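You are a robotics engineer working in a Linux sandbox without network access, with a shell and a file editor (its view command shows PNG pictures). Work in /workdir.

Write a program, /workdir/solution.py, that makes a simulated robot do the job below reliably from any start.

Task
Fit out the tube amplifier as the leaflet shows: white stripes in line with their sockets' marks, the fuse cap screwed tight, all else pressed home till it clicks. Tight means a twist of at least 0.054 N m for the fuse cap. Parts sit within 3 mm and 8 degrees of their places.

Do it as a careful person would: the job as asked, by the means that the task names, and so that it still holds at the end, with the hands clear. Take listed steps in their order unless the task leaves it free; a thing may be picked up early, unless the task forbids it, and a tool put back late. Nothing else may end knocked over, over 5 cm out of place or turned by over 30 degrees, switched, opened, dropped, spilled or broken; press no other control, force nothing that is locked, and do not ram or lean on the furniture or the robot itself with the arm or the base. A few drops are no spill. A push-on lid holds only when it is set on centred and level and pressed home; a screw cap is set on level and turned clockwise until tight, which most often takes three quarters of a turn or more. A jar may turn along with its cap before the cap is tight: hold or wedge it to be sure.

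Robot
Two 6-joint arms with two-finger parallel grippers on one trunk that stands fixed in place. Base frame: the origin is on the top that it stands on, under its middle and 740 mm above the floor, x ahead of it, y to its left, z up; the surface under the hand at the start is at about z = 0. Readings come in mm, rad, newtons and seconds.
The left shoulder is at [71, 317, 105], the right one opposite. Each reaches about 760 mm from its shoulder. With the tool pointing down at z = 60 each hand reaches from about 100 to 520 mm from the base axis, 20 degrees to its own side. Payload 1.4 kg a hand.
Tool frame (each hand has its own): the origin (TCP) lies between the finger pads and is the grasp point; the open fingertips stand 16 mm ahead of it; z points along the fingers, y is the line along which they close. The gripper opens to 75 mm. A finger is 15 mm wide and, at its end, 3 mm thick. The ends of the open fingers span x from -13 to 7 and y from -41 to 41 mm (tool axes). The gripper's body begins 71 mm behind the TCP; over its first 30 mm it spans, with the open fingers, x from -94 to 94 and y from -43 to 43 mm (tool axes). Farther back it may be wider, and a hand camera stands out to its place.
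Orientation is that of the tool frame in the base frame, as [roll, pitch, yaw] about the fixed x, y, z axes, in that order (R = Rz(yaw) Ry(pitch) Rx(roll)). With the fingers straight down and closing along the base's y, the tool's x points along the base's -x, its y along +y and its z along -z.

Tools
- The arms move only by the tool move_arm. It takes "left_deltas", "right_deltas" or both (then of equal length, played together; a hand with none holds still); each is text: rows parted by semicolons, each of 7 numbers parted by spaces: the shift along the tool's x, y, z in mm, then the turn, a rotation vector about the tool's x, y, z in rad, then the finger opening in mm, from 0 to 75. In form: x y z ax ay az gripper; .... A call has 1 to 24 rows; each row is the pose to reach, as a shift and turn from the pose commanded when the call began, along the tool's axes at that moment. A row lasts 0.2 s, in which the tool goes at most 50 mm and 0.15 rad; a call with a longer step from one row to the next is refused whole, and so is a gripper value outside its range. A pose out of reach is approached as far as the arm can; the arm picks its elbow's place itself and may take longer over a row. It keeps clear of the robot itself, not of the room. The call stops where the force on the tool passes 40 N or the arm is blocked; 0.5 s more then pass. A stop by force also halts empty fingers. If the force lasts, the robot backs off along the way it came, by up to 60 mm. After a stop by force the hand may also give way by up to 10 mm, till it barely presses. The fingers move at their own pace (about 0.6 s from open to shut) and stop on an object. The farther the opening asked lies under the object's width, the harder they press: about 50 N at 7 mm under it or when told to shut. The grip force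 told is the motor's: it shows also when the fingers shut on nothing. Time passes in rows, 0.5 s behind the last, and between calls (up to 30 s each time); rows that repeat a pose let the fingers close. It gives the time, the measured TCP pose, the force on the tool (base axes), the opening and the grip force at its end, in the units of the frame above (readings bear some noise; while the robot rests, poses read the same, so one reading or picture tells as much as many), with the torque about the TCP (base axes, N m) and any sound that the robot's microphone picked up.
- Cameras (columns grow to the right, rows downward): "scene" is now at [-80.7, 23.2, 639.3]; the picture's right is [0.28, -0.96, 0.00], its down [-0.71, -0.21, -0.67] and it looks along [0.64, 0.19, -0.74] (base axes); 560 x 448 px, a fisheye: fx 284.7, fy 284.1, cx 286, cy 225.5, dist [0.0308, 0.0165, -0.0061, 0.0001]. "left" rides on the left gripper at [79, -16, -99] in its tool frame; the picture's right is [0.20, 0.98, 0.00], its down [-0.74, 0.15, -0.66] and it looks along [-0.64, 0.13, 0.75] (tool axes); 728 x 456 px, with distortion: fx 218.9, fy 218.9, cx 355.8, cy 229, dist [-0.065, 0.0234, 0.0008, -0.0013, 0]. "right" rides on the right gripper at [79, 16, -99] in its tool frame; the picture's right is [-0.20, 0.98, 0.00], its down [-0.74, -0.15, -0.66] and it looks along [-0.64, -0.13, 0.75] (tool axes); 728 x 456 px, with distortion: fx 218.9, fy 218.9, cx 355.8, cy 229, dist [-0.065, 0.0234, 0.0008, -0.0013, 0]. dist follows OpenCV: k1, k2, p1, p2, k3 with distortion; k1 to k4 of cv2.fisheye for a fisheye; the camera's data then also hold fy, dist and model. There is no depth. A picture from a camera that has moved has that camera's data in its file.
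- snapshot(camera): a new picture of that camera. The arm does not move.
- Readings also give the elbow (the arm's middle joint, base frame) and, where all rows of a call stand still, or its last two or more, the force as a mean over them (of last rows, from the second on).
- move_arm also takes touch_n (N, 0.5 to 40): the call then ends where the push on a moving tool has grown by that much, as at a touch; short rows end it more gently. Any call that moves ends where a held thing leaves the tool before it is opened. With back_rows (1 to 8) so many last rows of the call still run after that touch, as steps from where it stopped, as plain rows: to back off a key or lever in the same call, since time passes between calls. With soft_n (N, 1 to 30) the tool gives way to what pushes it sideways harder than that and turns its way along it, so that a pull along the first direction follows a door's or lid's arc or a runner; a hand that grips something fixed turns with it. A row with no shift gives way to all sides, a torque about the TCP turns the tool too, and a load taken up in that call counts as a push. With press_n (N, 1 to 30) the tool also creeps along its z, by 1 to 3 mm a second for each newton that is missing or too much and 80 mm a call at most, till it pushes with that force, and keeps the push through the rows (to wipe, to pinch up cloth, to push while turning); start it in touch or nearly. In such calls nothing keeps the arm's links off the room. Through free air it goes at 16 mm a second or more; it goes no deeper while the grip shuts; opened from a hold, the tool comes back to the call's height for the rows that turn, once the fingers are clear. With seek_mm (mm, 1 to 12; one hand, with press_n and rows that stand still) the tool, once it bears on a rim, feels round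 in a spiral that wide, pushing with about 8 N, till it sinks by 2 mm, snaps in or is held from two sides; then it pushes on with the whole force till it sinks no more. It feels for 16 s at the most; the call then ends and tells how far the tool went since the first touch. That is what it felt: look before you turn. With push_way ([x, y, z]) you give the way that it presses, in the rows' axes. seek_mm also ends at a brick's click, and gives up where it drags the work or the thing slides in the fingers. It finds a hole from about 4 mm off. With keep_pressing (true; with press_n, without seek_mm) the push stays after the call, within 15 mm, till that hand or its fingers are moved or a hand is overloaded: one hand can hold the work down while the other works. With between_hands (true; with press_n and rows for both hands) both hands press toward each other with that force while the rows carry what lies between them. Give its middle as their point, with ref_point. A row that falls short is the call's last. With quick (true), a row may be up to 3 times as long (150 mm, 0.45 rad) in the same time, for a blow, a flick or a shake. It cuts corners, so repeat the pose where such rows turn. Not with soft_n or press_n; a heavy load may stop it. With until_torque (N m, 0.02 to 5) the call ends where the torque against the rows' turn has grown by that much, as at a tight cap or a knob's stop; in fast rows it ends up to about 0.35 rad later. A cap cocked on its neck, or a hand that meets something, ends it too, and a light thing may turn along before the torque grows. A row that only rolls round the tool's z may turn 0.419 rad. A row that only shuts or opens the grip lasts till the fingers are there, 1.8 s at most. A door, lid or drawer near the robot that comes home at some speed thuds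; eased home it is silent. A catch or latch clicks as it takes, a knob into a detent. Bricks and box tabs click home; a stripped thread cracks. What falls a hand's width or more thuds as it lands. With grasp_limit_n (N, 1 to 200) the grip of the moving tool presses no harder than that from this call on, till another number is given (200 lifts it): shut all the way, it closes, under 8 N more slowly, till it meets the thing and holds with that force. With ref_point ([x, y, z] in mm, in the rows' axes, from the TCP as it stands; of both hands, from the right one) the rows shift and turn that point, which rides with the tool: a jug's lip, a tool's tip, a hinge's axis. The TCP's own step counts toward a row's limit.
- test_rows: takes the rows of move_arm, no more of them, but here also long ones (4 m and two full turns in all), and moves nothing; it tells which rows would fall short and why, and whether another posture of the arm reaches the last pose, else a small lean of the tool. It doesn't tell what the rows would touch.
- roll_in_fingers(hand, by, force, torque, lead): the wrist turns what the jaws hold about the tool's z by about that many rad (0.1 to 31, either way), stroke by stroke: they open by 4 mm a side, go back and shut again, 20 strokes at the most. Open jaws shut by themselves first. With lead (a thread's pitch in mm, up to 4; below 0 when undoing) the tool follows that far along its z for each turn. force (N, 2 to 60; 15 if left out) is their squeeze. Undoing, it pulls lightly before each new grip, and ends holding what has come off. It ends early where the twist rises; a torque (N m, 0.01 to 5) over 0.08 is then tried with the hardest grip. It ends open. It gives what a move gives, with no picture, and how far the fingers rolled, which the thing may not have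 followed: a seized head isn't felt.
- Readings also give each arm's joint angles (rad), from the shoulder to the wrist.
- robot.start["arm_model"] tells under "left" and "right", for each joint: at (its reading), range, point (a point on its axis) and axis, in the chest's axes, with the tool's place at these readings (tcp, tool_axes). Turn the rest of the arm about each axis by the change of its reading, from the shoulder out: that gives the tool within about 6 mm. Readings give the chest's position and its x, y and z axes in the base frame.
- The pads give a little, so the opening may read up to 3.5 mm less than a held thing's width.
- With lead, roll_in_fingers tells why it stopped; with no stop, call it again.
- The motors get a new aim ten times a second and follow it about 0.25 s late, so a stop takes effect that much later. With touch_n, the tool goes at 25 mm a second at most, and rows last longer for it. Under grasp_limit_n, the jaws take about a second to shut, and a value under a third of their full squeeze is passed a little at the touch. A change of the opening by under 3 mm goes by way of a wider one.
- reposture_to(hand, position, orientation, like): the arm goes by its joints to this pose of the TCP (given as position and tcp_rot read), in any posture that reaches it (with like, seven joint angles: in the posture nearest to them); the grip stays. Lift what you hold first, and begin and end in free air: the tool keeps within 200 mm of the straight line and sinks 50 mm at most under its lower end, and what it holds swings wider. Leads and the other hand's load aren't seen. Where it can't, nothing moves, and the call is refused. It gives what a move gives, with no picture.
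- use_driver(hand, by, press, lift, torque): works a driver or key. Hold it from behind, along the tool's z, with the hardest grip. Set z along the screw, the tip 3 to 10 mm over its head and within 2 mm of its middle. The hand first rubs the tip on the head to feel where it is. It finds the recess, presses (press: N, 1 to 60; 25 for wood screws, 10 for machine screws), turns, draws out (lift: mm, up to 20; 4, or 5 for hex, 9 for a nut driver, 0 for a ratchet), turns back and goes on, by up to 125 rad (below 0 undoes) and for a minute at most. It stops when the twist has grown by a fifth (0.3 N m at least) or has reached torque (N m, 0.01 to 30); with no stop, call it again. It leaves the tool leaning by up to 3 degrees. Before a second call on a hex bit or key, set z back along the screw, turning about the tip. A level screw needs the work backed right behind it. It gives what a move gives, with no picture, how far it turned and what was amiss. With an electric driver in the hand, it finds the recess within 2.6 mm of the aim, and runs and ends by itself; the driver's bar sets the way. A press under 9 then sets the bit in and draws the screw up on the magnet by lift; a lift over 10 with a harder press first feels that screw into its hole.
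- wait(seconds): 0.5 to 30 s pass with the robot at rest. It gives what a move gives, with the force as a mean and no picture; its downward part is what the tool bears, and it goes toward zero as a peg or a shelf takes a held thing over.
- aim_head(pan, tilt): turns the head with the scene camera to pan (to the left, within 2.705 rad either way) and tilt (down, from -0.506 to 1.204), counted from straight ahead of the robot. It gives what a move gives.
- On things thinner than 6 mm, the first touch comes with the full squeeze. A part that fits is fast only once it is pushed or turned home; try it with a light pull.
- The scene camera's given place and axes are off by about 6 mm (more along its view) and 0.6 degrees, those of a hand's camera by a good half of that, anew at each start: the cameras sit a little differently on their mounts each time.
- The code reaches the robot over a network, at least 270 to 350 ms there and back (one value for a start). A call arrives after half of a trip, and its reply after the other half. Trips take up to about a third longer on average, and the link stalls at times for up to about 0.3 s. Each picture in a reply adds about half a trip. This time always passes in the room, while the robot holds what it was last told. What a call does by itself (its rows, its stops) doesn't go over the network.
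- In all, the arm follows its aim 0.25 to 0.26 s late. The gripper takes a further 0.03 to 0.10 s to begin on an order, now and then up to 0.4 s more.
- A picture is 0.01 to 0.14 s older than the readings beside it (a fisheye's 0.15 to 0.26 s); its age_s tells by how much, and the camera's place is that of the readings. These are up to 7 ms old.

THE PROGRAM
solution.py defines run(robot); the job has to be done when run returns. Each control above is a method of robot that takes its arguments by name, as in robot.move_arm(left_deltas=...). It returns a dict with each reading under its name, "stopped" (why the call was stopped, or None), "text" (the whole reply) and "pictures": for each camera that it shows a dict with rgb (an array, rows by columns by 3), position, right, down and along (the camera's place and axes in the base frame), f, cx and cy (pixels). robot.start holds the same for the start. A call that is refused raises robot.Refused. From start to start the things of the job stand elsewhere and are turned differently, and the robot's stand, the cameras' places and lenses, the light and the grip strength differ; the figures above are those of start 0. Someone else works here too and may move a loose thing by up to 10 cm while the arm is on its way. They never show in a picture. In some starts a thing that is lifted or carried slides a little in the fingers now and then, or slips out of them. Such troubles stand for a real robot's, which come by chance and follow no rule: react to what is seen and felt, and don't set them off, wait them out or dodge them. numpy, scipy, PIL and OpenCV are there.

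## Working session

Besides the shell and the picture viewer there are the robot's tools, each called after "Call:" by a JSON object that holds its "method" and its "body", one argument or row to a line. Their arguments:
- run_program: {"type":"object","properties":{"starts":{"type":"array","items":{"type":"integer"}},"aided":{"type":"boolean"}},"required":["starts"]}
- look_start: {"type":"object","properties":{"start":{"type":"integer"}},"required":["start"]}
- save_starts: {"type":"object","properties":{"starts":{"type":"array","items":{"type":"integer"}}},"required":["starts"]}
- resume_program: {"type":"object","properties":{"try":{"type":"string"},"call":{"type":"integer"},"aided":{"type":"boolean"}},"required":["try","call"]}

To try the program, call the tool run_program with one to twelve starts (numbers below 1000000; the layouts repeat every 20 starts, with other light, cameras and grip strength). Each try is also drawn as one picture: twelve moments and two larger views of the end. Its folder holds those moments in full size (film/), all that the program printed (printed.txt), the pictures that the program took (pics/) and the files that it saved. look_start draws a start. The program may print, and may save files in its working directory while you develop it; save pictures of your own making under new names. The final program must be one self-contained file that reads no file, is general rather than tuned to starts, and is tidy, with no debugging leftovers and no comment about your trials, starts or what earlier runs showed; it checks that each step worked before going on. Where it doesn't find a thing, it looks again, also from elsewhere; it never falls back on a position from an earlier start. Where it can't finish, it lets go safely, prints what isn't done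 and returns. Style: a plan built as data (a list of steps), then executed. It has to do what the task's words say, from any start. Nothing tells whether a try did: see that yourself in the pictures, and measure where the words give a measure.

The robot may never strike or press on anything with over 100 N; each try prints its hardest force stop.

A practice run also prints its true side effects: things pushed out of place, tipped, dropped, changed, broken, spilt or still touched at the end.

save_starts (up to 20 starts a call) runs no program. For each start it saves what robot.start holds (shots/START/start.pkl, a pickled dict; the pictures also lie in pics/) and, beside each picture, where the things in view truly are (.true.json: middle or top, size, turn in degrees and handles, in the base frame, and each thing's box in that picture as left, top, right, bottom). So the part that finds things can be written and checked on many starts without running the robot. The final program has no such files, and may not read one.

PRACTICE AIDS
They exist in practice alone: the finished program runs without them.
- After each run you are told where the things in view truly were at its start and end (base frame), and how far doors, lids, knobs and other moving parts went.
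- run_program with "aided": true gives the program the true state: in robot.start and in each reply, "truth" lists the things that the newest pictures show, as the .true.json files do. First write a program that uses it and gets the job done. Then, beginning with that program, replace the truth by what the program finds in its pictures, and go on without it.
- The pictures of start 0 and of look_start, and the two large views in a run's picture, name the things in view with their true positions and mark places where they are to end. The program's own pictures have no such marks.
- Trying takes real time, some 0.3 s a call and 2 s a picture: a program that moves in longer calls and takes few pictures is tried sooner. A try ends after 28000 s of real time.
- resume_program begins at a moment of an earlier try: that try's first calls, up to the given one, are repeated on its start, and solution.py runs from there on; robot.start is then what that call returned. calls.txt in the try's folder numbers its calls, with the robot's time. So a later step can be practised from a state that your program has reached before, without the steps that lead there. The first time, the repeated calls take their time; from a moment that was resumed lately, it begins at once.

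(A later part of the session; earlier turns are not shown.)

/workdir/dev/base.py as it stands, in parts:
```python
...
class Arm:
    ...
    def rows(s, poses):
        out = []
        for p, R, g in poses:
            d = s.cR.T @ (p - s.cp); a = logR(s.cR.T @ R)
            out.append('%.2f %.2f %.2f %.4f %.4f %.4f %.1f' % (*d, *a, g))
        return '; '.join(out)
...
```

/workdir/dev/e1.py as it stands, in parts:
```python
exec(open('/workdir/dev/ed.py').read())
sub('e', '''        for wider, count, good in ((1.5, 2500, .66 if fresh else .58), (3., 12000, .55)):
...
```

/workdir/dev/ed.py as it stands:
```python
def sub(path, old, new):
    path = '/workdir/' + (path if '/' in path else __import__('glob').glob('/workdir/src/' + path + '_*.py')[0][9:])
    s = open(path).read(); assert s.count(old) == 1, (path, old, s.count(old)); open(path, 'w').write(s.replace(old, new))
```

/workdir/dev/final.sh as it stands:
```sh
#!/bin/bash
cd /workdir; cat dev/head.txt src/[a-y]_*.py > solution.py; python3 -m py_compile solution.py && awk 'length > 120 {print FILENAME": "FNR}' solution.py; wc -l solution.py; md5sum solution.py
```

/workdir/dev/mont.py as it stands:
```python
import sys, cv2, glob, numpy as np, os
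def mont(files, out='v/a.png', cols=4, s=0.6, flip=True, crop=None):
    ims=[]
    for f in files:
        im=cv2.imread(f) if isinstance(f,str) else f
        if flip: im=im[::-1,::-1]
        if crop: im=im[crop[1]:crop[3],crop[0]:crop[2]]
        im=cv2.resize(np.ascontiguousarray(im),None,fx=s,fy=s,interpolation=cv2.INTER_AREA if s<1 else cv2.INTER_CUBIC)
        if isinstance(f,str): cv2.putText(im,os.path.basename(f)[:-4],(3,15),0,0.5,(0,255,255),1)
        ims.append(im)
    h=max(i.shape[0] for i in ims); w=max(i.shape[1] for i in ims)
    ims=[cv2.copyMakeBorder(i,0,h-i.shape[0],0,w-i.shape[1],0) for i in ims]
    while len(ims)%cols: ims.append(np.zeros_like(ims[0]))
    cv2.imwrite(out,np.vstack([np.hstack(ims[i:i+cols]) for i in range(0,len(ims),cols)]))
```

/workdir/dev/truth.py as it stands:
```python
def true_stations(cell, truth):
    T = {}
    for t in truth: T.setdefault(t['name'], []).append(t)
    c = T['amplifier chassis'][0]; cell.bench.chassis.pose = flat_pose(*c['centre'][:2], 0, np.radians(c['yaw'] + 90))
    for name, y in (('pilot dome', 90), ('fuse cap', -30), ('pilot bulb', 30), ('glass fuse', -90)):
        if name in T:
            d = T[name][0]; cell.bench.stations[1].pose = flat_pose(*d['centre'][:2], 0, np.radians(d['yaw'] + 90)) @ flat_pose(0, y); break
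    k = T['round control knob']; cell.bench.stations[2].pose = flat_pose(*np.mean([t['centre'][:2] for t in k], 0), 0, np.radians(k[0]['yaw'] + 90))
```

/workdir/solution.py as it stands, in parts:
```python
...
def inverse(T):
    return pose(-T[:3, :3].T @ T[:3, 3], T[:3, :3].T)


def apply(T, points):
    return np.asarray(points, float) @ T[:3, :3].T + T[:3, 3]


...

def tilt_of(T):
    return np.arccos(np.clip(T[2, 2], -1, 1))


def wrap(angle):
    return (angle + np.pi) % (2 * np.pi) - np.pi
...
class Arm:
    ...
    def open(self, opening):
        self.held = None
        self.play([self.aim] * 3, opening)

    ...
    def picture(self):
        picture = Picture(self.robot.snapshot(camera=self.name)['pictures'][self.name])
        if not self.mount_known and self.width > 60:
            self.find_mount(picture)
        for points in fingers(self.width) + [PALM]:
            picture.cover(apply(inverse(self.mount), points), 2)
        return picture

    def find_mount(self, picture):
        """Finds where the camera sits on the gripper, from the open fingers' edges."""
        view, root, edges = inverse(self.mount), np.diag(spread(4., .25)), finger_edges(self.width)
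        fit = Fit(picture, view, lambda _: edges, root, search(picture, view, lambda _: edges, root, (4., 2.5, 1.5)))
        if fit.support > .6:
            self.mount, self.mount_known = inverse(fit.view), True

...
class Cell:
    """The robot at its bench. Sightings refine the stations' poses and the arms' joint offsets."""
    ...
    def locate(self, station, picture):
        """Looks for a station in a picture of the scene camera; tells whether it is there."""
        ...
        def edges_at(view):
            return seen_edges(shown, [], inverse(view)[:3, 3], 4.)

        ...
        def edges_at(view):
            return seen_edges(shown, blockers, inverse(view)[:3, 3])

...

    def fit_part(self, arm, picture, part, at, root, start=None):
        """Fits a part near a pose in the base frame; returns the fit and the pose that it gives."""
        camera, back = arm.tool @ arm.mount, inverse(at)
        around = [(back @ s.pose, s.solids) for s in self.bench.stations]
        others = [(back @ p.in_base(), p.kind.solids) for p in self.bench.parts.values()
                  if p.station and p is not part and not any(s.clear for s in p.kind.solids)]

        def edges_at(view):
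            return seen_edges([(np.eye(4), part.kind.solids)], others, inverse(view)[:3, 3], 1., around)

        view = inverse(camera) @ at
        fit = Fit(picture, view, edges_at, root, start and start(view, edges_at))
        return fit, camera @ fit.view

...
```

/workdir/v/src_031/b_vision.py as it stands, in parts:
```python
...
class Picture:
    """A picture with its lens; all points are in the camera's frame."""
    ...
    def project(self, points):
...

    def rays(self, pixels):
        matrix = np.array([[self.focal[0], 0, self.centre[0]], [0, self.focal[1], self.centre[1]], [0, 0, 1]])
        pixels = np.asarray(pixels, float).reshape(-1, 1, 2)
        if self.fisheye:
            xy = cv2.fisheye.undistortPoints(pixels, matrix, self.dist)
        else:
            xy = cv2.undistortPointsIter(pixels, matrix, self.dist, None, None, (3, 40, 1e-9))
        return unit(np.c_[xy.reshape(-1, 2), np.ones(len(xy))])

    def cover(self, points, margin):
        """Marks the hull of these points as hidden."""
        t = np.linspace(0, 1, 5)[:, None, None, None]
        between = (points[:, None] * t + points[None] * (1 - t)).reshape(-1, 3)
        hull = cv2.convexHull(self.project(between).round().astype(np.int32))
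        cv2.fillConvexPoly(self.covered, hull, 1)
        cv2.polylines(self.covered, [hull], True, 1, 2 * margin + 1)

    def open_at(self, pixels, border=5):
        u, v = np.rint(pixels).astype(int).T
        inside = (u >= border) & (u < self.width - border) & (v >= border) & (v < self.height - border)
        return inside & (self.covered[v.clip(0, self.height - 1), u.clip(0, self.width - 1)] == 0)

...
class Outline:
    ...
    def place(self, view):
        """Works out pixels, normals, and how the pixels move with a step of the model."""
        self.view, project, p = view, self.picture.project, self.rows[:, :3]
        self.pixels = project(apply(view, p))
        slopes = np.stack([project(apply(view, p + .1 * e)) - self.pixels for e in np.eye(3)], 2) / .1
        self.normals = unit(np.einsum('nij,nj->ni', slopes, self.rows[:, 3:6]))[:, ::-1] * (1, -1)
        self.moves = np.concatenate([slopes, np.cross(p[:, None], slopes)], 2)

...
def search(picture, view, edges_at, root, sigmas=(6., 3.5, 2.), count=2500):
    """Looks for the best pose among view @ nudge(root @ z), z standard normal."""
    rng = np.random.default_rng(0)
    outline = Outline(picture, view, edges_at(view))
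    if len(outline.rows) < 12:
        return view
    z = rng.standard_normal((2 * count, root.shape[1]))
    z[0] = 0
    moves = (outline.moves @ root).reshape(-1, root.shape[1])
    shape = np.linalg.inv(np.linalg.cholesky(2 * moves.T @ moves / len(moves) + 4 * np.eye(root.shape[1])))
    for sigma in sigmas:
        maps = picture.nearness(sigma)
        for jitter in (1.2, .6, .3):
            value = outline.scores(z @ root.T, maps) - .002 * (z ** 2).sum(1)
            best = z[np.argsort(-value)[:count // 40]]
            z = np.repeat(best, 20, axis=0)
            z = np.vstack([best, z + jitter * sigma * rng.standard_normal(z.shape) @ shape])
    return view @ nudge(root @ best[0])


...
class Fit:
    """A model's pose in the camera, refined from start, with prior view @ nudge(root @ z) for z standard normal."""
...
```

View /workdir/v/blocked.png

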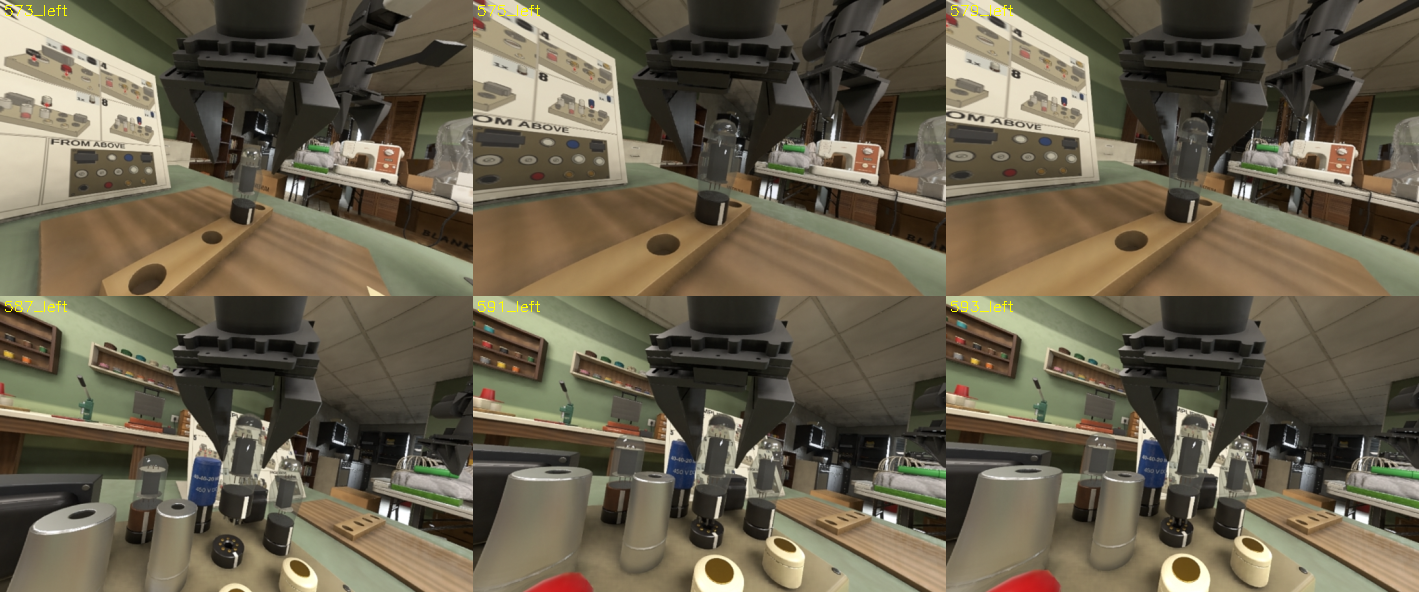

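View /workdir/v/fusemiss.png

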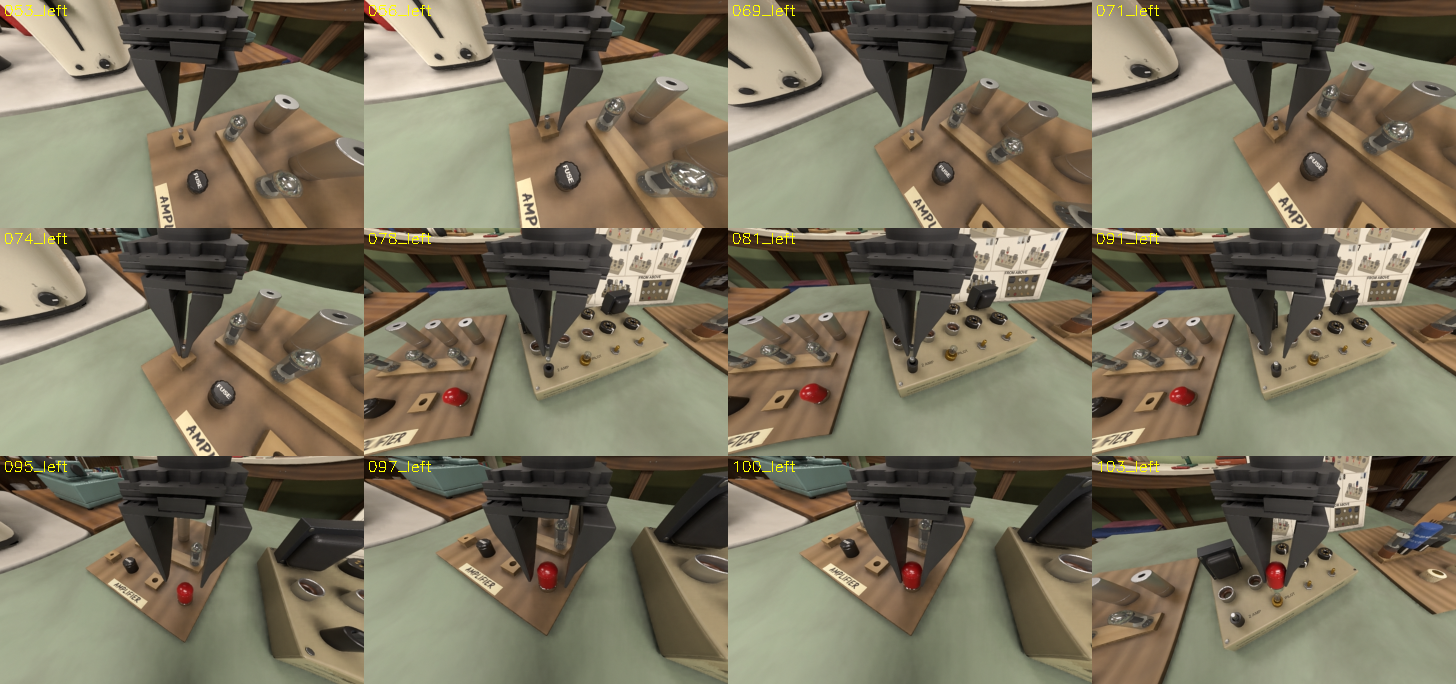

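View /workdir/v/cap226.png

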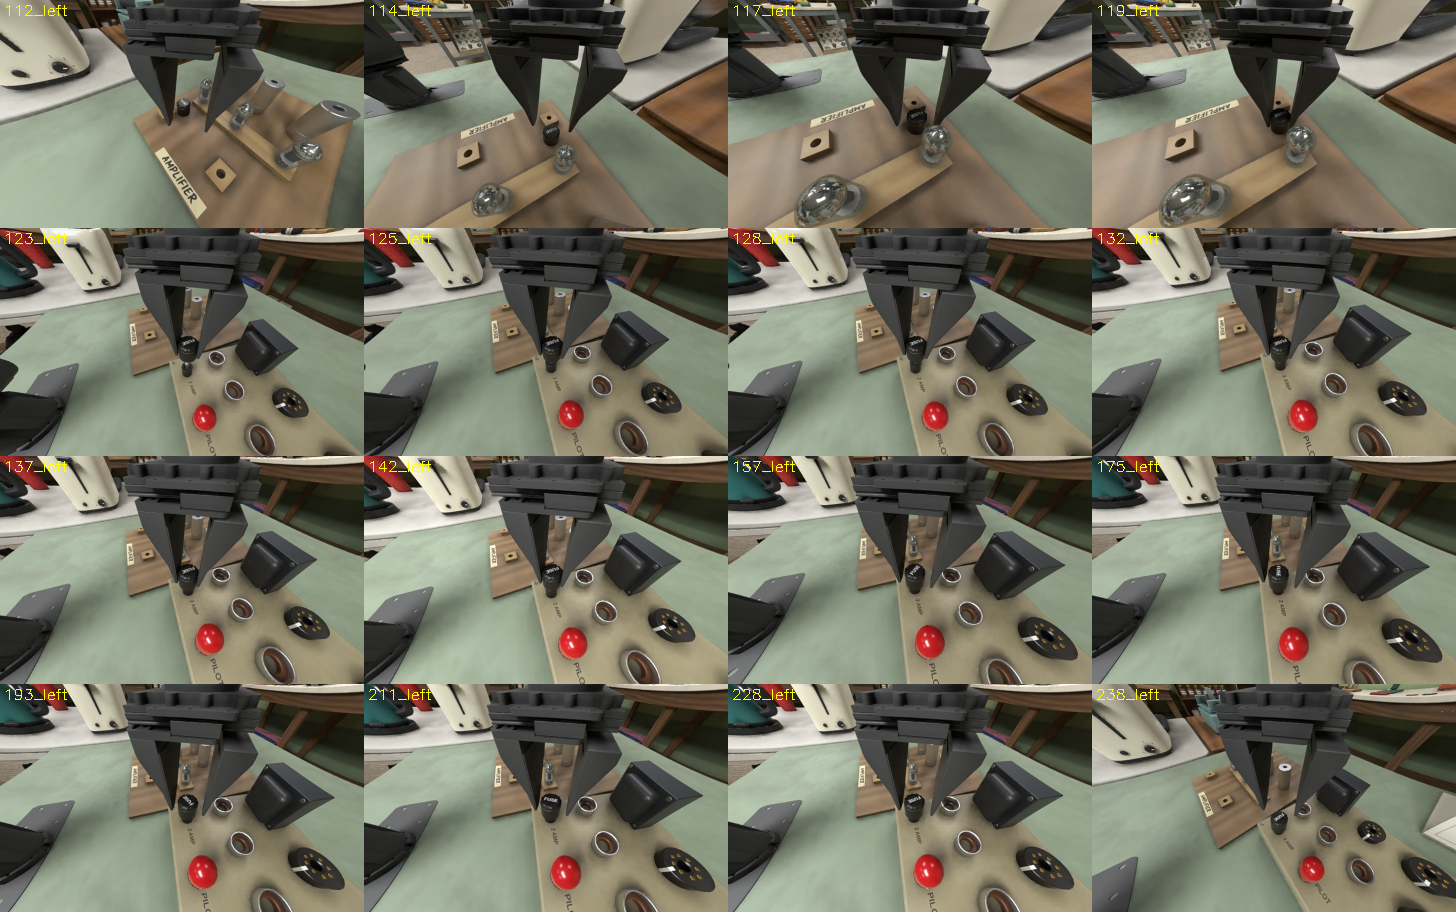

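```bash
cd /workdir; cat > dev/check033.py <<'EOF'
import numpy as np
E = """51004 374 175 -106|346 298 72|328 236 65|310 173 59|294 115 59|397 289 76|382 239 76|368 189 76|434 190 91 -106|417 132 92 -107|358 133 101 -105|333 75 101 -104
51005 361 188 -91|302 299 72|301 234 65|299 169 59|298 109 59|353 303 76|352 251 76|351 199 76|414 217 91 -92|414 156 92 -92|356 143 101 -90|347 80 101 -92
51006 353 154 -96|303 270 72|297 205 65|290 140 59|284 81 59|355 270 76|349 218 76|344 166 76|409 179 91 -96|404 119 91 -96|345 110 101 -96|330 48 101 -97
51007 331 179 -86|264 285 72|268 220 65|272 155 59|276 95 59|314 293 76|318 241 76|321 189 76|382 212 91 -87|387 152 91 -87|330 134 101 -86|326 70 101 -87
51008 309 158 -92|251 270 72|249 205 65|247 140 59|245 80 59|303 274 76|301 222 76|299 170 76|363 187 91 -92|361 127 91 -92|303 114 101 -91|293 51 101 -90
51009 309 174 -107|283 297 72|264 235 65|245 172 59|227 115 59|333 286 76|318 237 76|302 187 76|368 187 91 -108|352 129 91 -108|292 132 101 -106|265 74 101 -107
51010 275 168 -105|246 290 72|228 227 65|211 165 59|195 107 59|296 281 76|282 231 76|268 181 76|334 183 91 -106|320 124 91 -106|259 125 101 -106|235 67 101 -106
51011 289 183 -95|237 297 72|232 233 65|227 168 59|222 108 59|288 298 76|284 246 76|280 195 76|344 209 91 -94|342 149 91 -95|281 138 101 -93|268 76 101 -95
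77714 349 157 -106|321 280 72|303 217 65|285 155 59|268 97 59|371 271 76|357 221 76|342 171 76|408 171 91 -107|392 114 91 -107|333 115 101 -106|308 57 101 -107
77728 309 158 -92|252 270 72|249 205 65|247 140 59|245 80 59|303 274 76|301 222 76|299 170 76|363 187 91 -92|362 127 91 -93|304 114 101 -92|293 51 101 -90
77749 309 173 -107|283 297 72|264 234 65|245 172 59|227 115 59|333 286 76|318 237 76|302 187 76|368 187 91 -107|351 129 91 -108|292 132 101 -107|265 74 101 -106
77757 301 163 -114|291 288 72|264 229 65|237 170 59|213 115 59|339 272 76|318 224 76|297 177 76|362 169 91 -115|339 113 91 -115|279 123 101 -114|246 69 101 -114
630100 326 152 -90|265 262 72|265 197 65|265 132 59|264 72 59|316 267 76|316 215 76|316 163 76|379 182 91 -91|379 122 91 -90|322 107 101 -91|313 44 101 -91
630121 300 167 -96|252 283 72|245 218 65|238 154 59|231 94 59|303 282 76|298 231 76|292 179 76|356 191 91 -97|351 131 91 -97|291 123 101 -95|276 61 101 -97
630142 315 152 -80|236 250 72|247 186 65|258 122 59|269 62 59|285 263 76|294 212 76|303 161 76|362 191 91 -80|373 132 91 -81|319 107 101 -79|322 43 101 -81
630163 374 175 -77|291 269 72|305 205 65|319 142 59|332 83 59|339 285 76|351 234 76|362 183 76|419 215 91 -78|433 157 91 -78|380 130 101 -76|386 67 101 -78
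630184 374 175 -106|346 298 72|328 236 65|310 173 59|294 115 59|397 289 76|382 239 76|368 189 76|434 190 91 -106|418 131 91 -107|358 133 101 -106|333 75 101 -107
630205 361 188 -91|302 299 72|301 234 65|300 169 59|298 109 59|353 303 76|352 251 76|351 199 76|415 217 91 -93|414 156 92 -92|356 143 101 -90|347 80 101 -91
630226 353 154 -96|303 270 72|297 205 65|290 140 59|284 81 59|355 270 76|349 218 76|344 166 76|409 179 91 -97|404 119 91 -97|345 110 101 -94|330 48 101 -97
630247 331 179 -86|264 285 72|268 220 65|272 155 59|276 95 59|314 293 76|318 241 76|321 189 76|382 212 91 -87|387 152 91 -87|330 134 101 -86|326 70 101 -87
630272 327 175 -81|250 275 72|260 211 65|270 146 59|279 87 59|300 288 76|308 236 76|316 185 76|375 213 91 -81|385 154 91 -82|330 130 101 -80|332 67 101 -82
630293 344 152 -88|278 260 72|281 195 65|284 130 59|286 70 59|329 267 76|331 215 76|333 163 76|396 184 91 -89|399 125 91 -89|342 107 101 -85|336 44 101 -89
630315 321 179 -93|265 292 72|262 227 65|259 162 59|256 102 59|316 295 76|314 243 76|311 191 76|375 207 91 -92|373 147 91 -94|315 135 101 -92|304 72 101 -93
630339 367 157 -76|281 249 72|297 186 65|313 123 59|327 64 59|329 266 76|342 216 76|354 165 76|411 199 91 -76|426 141 91 -76|374 112 101 -74|382 49 101 -76"""
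S = np.array([(-60,110.2),(-60.2,45),(-60,-20),(-60,-80),(-9,115.2),(-9,63.1),(-9,11),(54,30),(54,-30),(-3,-45),(-11,-108)])
Z = [72,65,59,59,76,76,76,91,91,101,101]; W = []
for t in E.split('\n'):
    c, *P = [list(map(float, x.split())) for x in t.split('|')]; c = c[1:]
    a = np.radians(c[2] + 90); R = np.array([[np.cos(a), -np.sin(a)], [np.sin(a), np.cos(a)]])
    d = np.linalg.norm(np.array([p[:2] for p in P]) - c[:2] - S @ R.T, axis=1)
    W.append((d.max(), max(abs(p[2]-z) for p, z in zip(P, Z)), max(abs(p[3]-c[2]) for p in P[7:])))
print(len(W), 'tries; worst sideways, height, stripe:', np.max(W, 0).round(1))
EOF
python3 dev/check033.py
echo "-- tidy checks"; grep -n -E "open\(['\"]|pickle|truth|sleep|import |debug|TODO|trial|start [0-9]" solution.py; grep -n "print(" solution.py | cut -c1-130
python3 - <<'EOF'
import ast, re
s = open('/workdir/solution.py').read(); t = ast.parse(s)
names = {n.name for n in ast.walk(t) if isinstance(n, (ast.FunctionDef, ast.ClassDef))} | {x.id for n in t.body if isinstance(n, ast.Assign) for g in n.targets for x in ast.walk(g) if isinstance(x, ast.Name)}
print('unused:', [n for n in names if len(re.findall(r'\b%s\b' % n, s)) < 2])
EOF
echo "-- same file in the last three runs"; md5sum solution.py runs/03[123]_*/solution.py | cut -c1-32 | sort | uniq -c
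echo "-- earlier runs' last lines"; for d in runs/0{24,25,27,28,29}_*; do echo "$d: $(grep -E 'Not done|fitted out' $d/printed.txt | tail -1 | cut -c1-70)"; done | awk -F': ' '{k=substr($1,6,3)" "$2; c[k]++} END {for (k in c) print k, c[k]}' | sort
```

```text
24 tries; worst sideways, height, stripe: [2.2 1.  3. ]
-- tidy checks
9:import cv2
10:import numpy as np
11:from scipy.spatial.transform import Rotation
882:            print(f"the {self.name} hand's aim could not be set: {refusal}")
1651:                print(f'{part.name}: {trouble}')
1660:                print(f'while clearing the {arm.name} hand: {trouble}')
1683:        print('Giving up:', trouble)
1686:    print('Not done: ' + ', '.join(missing) if missing else 'The amplifier is fitted out.')
unused: ['rays', 'tilt_of']
-- same file in the last three runs
     37 430b3680c82dc33255947dc3f495913a
-- earlier runs' last lines
024 Not done 1
024 The amplifier is fitted out. 11
025 The amplifier is fitted out. 2
027 Not done 2
027 The amplifier is fitted out. 10
028  1
029  1
```

```bash
cd /workdir; python3 - <<'EOF'
import ast, re
s = open('solution.py').read(); t = ast.parse(s)
stores = {n.attr for n in ast.walk(t) if isinstance(n, ast.Attribute) and isinstance(n.ctx, ast.Store)}
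loads = {n.attr for n in ast.walk(t) if isinstance(n, ast.Attribute) and isinstance(n.ctx, ast.Load)}
print('attributes set but never read:', stores - loads)
calls = {}
for n in ast.walk(t):
    if isinstance(n, ast.Call):
        name = n.func.attr if isinstance(n.func, ast.Attribute) else getattr(n.func, 'id', None)
        calls.setdefault(name, []).append(n)
def check(f, name, method):
    args = [a.arg for a in f.args.args][method:]
    used = {x.id for x in ast.walk(f) if isinstance(x, ast.Name) and isinstance(x.ctx, ast.Load)}
    st = {x.id for x in ast.walk(f) if isinstance(x, ast.Name) and isinstance(x.ctx, ast.Store)}
    if (set(args) | st) - used - {'_'}: print('unused name in', name, (set(args) | st) - used - {'_'})
    for k in range(len(args) - len(f.args.defaults), len(args)):
        given = [len(c.args) > k or any(w.arg in (args[k], None) for w in c.keywords) or any(isinstance(a, ast.Starred) for a in c.args) for c in calls.get(name, [])]
        if not any(given): print('never given:', name, args[k])
for n in t.body:
    if isinstance(n, ast.FunctionDef): check(n, n.name, 0)
    if isinstance(n, ast.ClassDef):
        for f in n.body:
            if isinstance(f, ast.FunctionDef): check(f, n.name if f.name == '__init__' else f.name, 1)
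EOF
grep -n -E "\.root\b|\.weight\b|\.offset\b|\.outline\b|NOISE|masked" solution.py | cut -c1-150; ls runs | sed 's/_start.*//' | uniq -c | tr '\n' ' '; ls -d runs/00[0-3]_* runs/028* runs/029*; grep -n -E "tilt_of|\.rays\(" dev/dry.py dev/debug.py dev/lib.py | cut -c1-80
```

```text
attributes set but never read: {'weight', 'surprise', 'root', 'offset', 'outline'}
unused name in edges {'eye'}
never given: open_at border
never given: scores most
never given: Fit masked
never given: fit_part start
never given: route wanted
310:    def __init__(self, picture, view, rows, masked=True):
314:        if masked:
411:    NOISE = 1.
413:    def __init__(self, picture, view, edges_at, root, start=None, sigmas=(2.5, 1.5, 1., .7), masked=True):
415:        self.support, self.count, self.root = 0., 0, root
420:                outline = Outline(picture, self.view, edges_at(self.view), masked)
425:            slopes = np.einsum('ni,nij->nj', outline.normals, outline.moves) @ root / self.NOISE
428:                moved = slopes @ change * self.NOISE
431:                change = np.linalg.solve(normal, slopes.T @ (weight * (offset + moved)) / self.NOISE - z)
434:        self.root = root @ np.linalg.cholesky(np.linalg.inv(normal))
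435:        self.outline, self.weight, self.offset = outline, weight, offset
      1 002       1 003       1 004       1 005       1 006       1 007       2 008       2 009       4 010       2 011       6 012       1 013       4 014       4 015       4 016       4 017       8 018      12 019      12 020       1 021       1 022       2 023      12 024       2 025       4 026      12 027       1 028       1 029       4 030      12 031      12 032      12 033 runs/002_start1
runs/003_start0
runs/028_start2009
runs/029_start9
dev/debug.py:62:    return '| truth %s minus mine %s tilt %s/%.1f yaw %.0f/%.0f'
```

```bash
cd /workdir; export OMP_NUM_THREADS=1; cat > /tmp/e.py <<'EOF'
exec(open('/workdir/dev/ed.py').read())
sub('a', """def tilt_of(T):
    return np.arccos(np.clip(T[2, 2], -1, 1))


""", "")
s = open('/workdir/src/b_vision.py').read()
sub('b', s[s.index("    def rays(self, pixels):"):s.index("    def cover(self")], "")
sub('b', """    def __init__(self, picture, view, rows, masked=True):
        self.picture, self.view = picture, view
        points = apply(view, rows[:, :3])
        keep = points[:, 2] > 25
        if masked:
            keep &= picture.open_at(picture.project(points))
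        self.rows = rows[keep]
""", """    def __init__(self, picture, view, rows):
        points = apply(view, rows[:, :3])
        self.picture, self.rows = picture, rows[(points[:, 2] > 25) & picture.open_at(picture.project(points))]
""")
sub('b', """        self.view, project, p = view, self.picture.project, self.rows[:, :3]
""", """        project, p = self.picture.project, self.rows[:, :3]
""")
sub('b', '''standard normal."""

    NOISE = 1.

    def __init__(self, picture, view, edges_at, root, start=None, sigmas=(2.5, 1.5, 1., .7), masked=True):
''', '''standard normal.

    support: the share of the model's edge points that the picture bears out; count: how many there are.
    """

    def __init__(self, picture, view, edges_at, root, start=None, sigmas=(2.5, 1.5, 1., .7)):
''')
sub('b', "self.support, self.count, self.root = 0., 0, root", "self.support, self.count = 0., 0")
sub('b', "edges_at(self.view), masked)", "edges_at(self.view))")
sub('b', " @ root / self.NOISE", " @ root")
sub('b', "slopes @ change * self.NOISE", "slopes @ change")
sub('b', "(weight * (offset + moved)) / self.NOISE - z)", "(weight * (offset + moved)) - z)")
sub('b', """        self.root = root @ np.linalg.cholesky(np.linalg.inv(normal))
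        self.outline, self.weight, self.offset = outline, weight, offset
        self.support, self.count, self.surprise = weight.mean(), len(weight), np.linalg.norm(z)
""", """        self.support, self.count = weight.mean(), len(weight)
""")
sub('e', "def fit_part(self, arm, picture, part, at, root, start=None):", "def fit_part(self, arm, picture, part, at, root):")
sub('e', """        view = inverse(camera) @ at
        fit = Fit(picture, view, edges_at, root, start and start(view, edges_at))
""", """        fit = Fit(picture, inverse(camera) @ at, edges_at, root)
""")
EOF
python3 /tmp/e.py; echo 'def tilt_of(T): return np.arccos(np.clip(T[2, 2], -1, 1))' >> dev/debug.py
grep -n "outline\.view" src/*.py; dev/dryall.sh 2>&1 | awk '{print $2}' | sort | uniq -c; dev/final.sh; diff v/solution_031.py solution.py
python3 - <<'EOF'
import importlib.util, pickle, glob, numpy as np
def load(f):
    sp = importlib.util.spec_from_file_location('m', f); m = importlib.util.module_from_spec(sp); sp.loader.exec_module(m); return m
class R: pass
for f in sorted(glob.glob('shots/*/start.pkl'))[:2]:
    out = []
    for file in ('v/solution_031.py', 'solution.py'):
        m = load(file); r = R(); r.start = pickle.load(open(f, 'rb')); c = m.Cell(r); p = m.Picture(r.start['pictures']['scene'])
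        ok = [c.locate(s, p) for s in c.bench.stations]; c.left.find_mount(m.Picture(r.start['pictures']['left']))
        out.append(np.array([s.pose for s in c.bench.stations] + [c.left.mount]))
    print(f, ok, 'old vs cleaned differ by', np.abs(out[0] - out[1]).max())
EOF
tail -3 runs/002_start1/printed.txt runs/003_start0/printed.txt runs/028_start2009/printed.txt runs/029_start9/printed.txt | cut -c1-150; wc -l runs/002_start1/solution.py runs/003_start0/solution.py runs/029_start9/solution.py
```

```text
     20 ok
1667 solution.py
8a649888251b99217c82ecdf45dd5673  solution.py
60,63d59
< def tilt_of(T):
<     return np.arccos(np.clip(T[2, 2], -1, 1))
< 
< 
241,249d236
<     def rays(self, pixels):
<         matrix = np.array([[self.focal[0], 0, self.centre[0]], [0, self.focal[1], self.centre[1]], [0, 0, 1]])
<         pixels = np.asarray(pixels, float).reshape(-1, 1, 2)
<         if self.fisheye:
<             xy = cv2.fisheye.undistortPoints(pixels, matrix, self.dist)
<         else:
<             xy = cv2.undistortPointsIter(pixels, matrix, self.dist, None, None, (3, 40, 1e-9))
<         return unit(np.c_[xy.reshape(-1, 2), np.ones(len(xy))])
< 
310,311c297
<     def __init__(self, picture, view, rows, masked=True):
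<         self.picture, self.view = picture, view
---
>     def __init__(self, picture, view, rows):
313,316c299
<         keep = points[:, 2] > 25
<         if masked:
<             keep &= picture.open_at(picture.project(points))
<         self.rows = rows[keep]
---
>         self.picture, self.rows = picture, rows[(points[:, 2] > 25) & picture.open_at(picture.project(points))]
321c304
<         self.view, project, p = view, self.picture.project, self.rows[:, :3]
---
>         project, p = self.picture.project, self.rows[:, :3]
409c392
<     """A model's pose in the camera, refined from start, with prior view @ nudge(root @ z) for z standard normal."""
---
>     """A model's pose in the camera, refined from start, with prior view @ nudge(root @ z) for z standard normal.
411c394,395
<     NOISE = 1.
---
>     support: the share of the model's edge points that the picture bears out; count: how many there are.
>     """
413c397
<     def __init__(self, picture, view, edges_at, root, start=None, sigmas=(2.5, 1.5, 1., .7), masked=True):
---
>     def __init__(self, picture, view, edges_at, root, start=None, sigmas=(2.5, 1.5, 1., .7)):
415c399
<         self.support, self.count, self.root = 0., 0, root
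---
>         self.support, self.count = 0., 0
420c404
<                 outline = Outline(picture, self.view, edges_at(self.view), masked)
---
>                 outline = Outline(picture, self.view, edges_at(self.view))
425c409
<             slopes = np.einsum('ni,nij->nj', outline.normals, outline.moves) @ root / self.NOISE
---
>             slopes = np.einsum('ni,nij->nj', outline.normals, outline.moves) @ root
428c412
<                 moved = slopes @ change * self.NOISE
---
>                 moved = slopes @ change
431c415
<                 change = np.linalg.solve(normal, slopes.T @ (weight * (offset + moved)) / self.NOISE - z)
---
>                 change = np.linalg.solve(normal, slopes.T @ (weight * (offset + moved)) - z)
434,436c418
<         self.root = root @ np.linalg.cholesky(np.linalg.inv(normal))
<         self.outline, self.weight, self.offset = outline, weight, offset
<         self.support, self.count, self.surprise = weight.mean(), len(weight), np.linalg.norm(z)
---
>         self.support, self.count = weight.mean(), len(weight)
1091c1073
<     def fit_part(self, arm, picture, part, at, root, start=None):
---
>     def fit_part(self, arm, picture, part, at, root):
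1101,1102c1083
<         view = inverse(camera) @ at
<         fit = Fit(picture, view, edges_at, root, start and start(view, edges_at))
---
>         fit = Fit(picture, inverse(camera) @ at, edges_at, root)
shots/0/start.pkl [np.True_, np.True_, np.True_] old vs cleaned differ by 0.0
shots/1/start.pkl [np.True_, np.True_, np.True_] old vs cleaned differ by 0.0
   64 runs/003_start0/solution.py
 1687 runs/029_start9/solution.py
 1751 totaltail: option used in invalid context -- 3
wc: runs/002_start1/solution.py: No such file or directory
```

```bash
cd /workdir; cp solution.py v/solution_034.py; rm -rf v/src_034; cp -r src v/src_034
```

```text
(no output)
```

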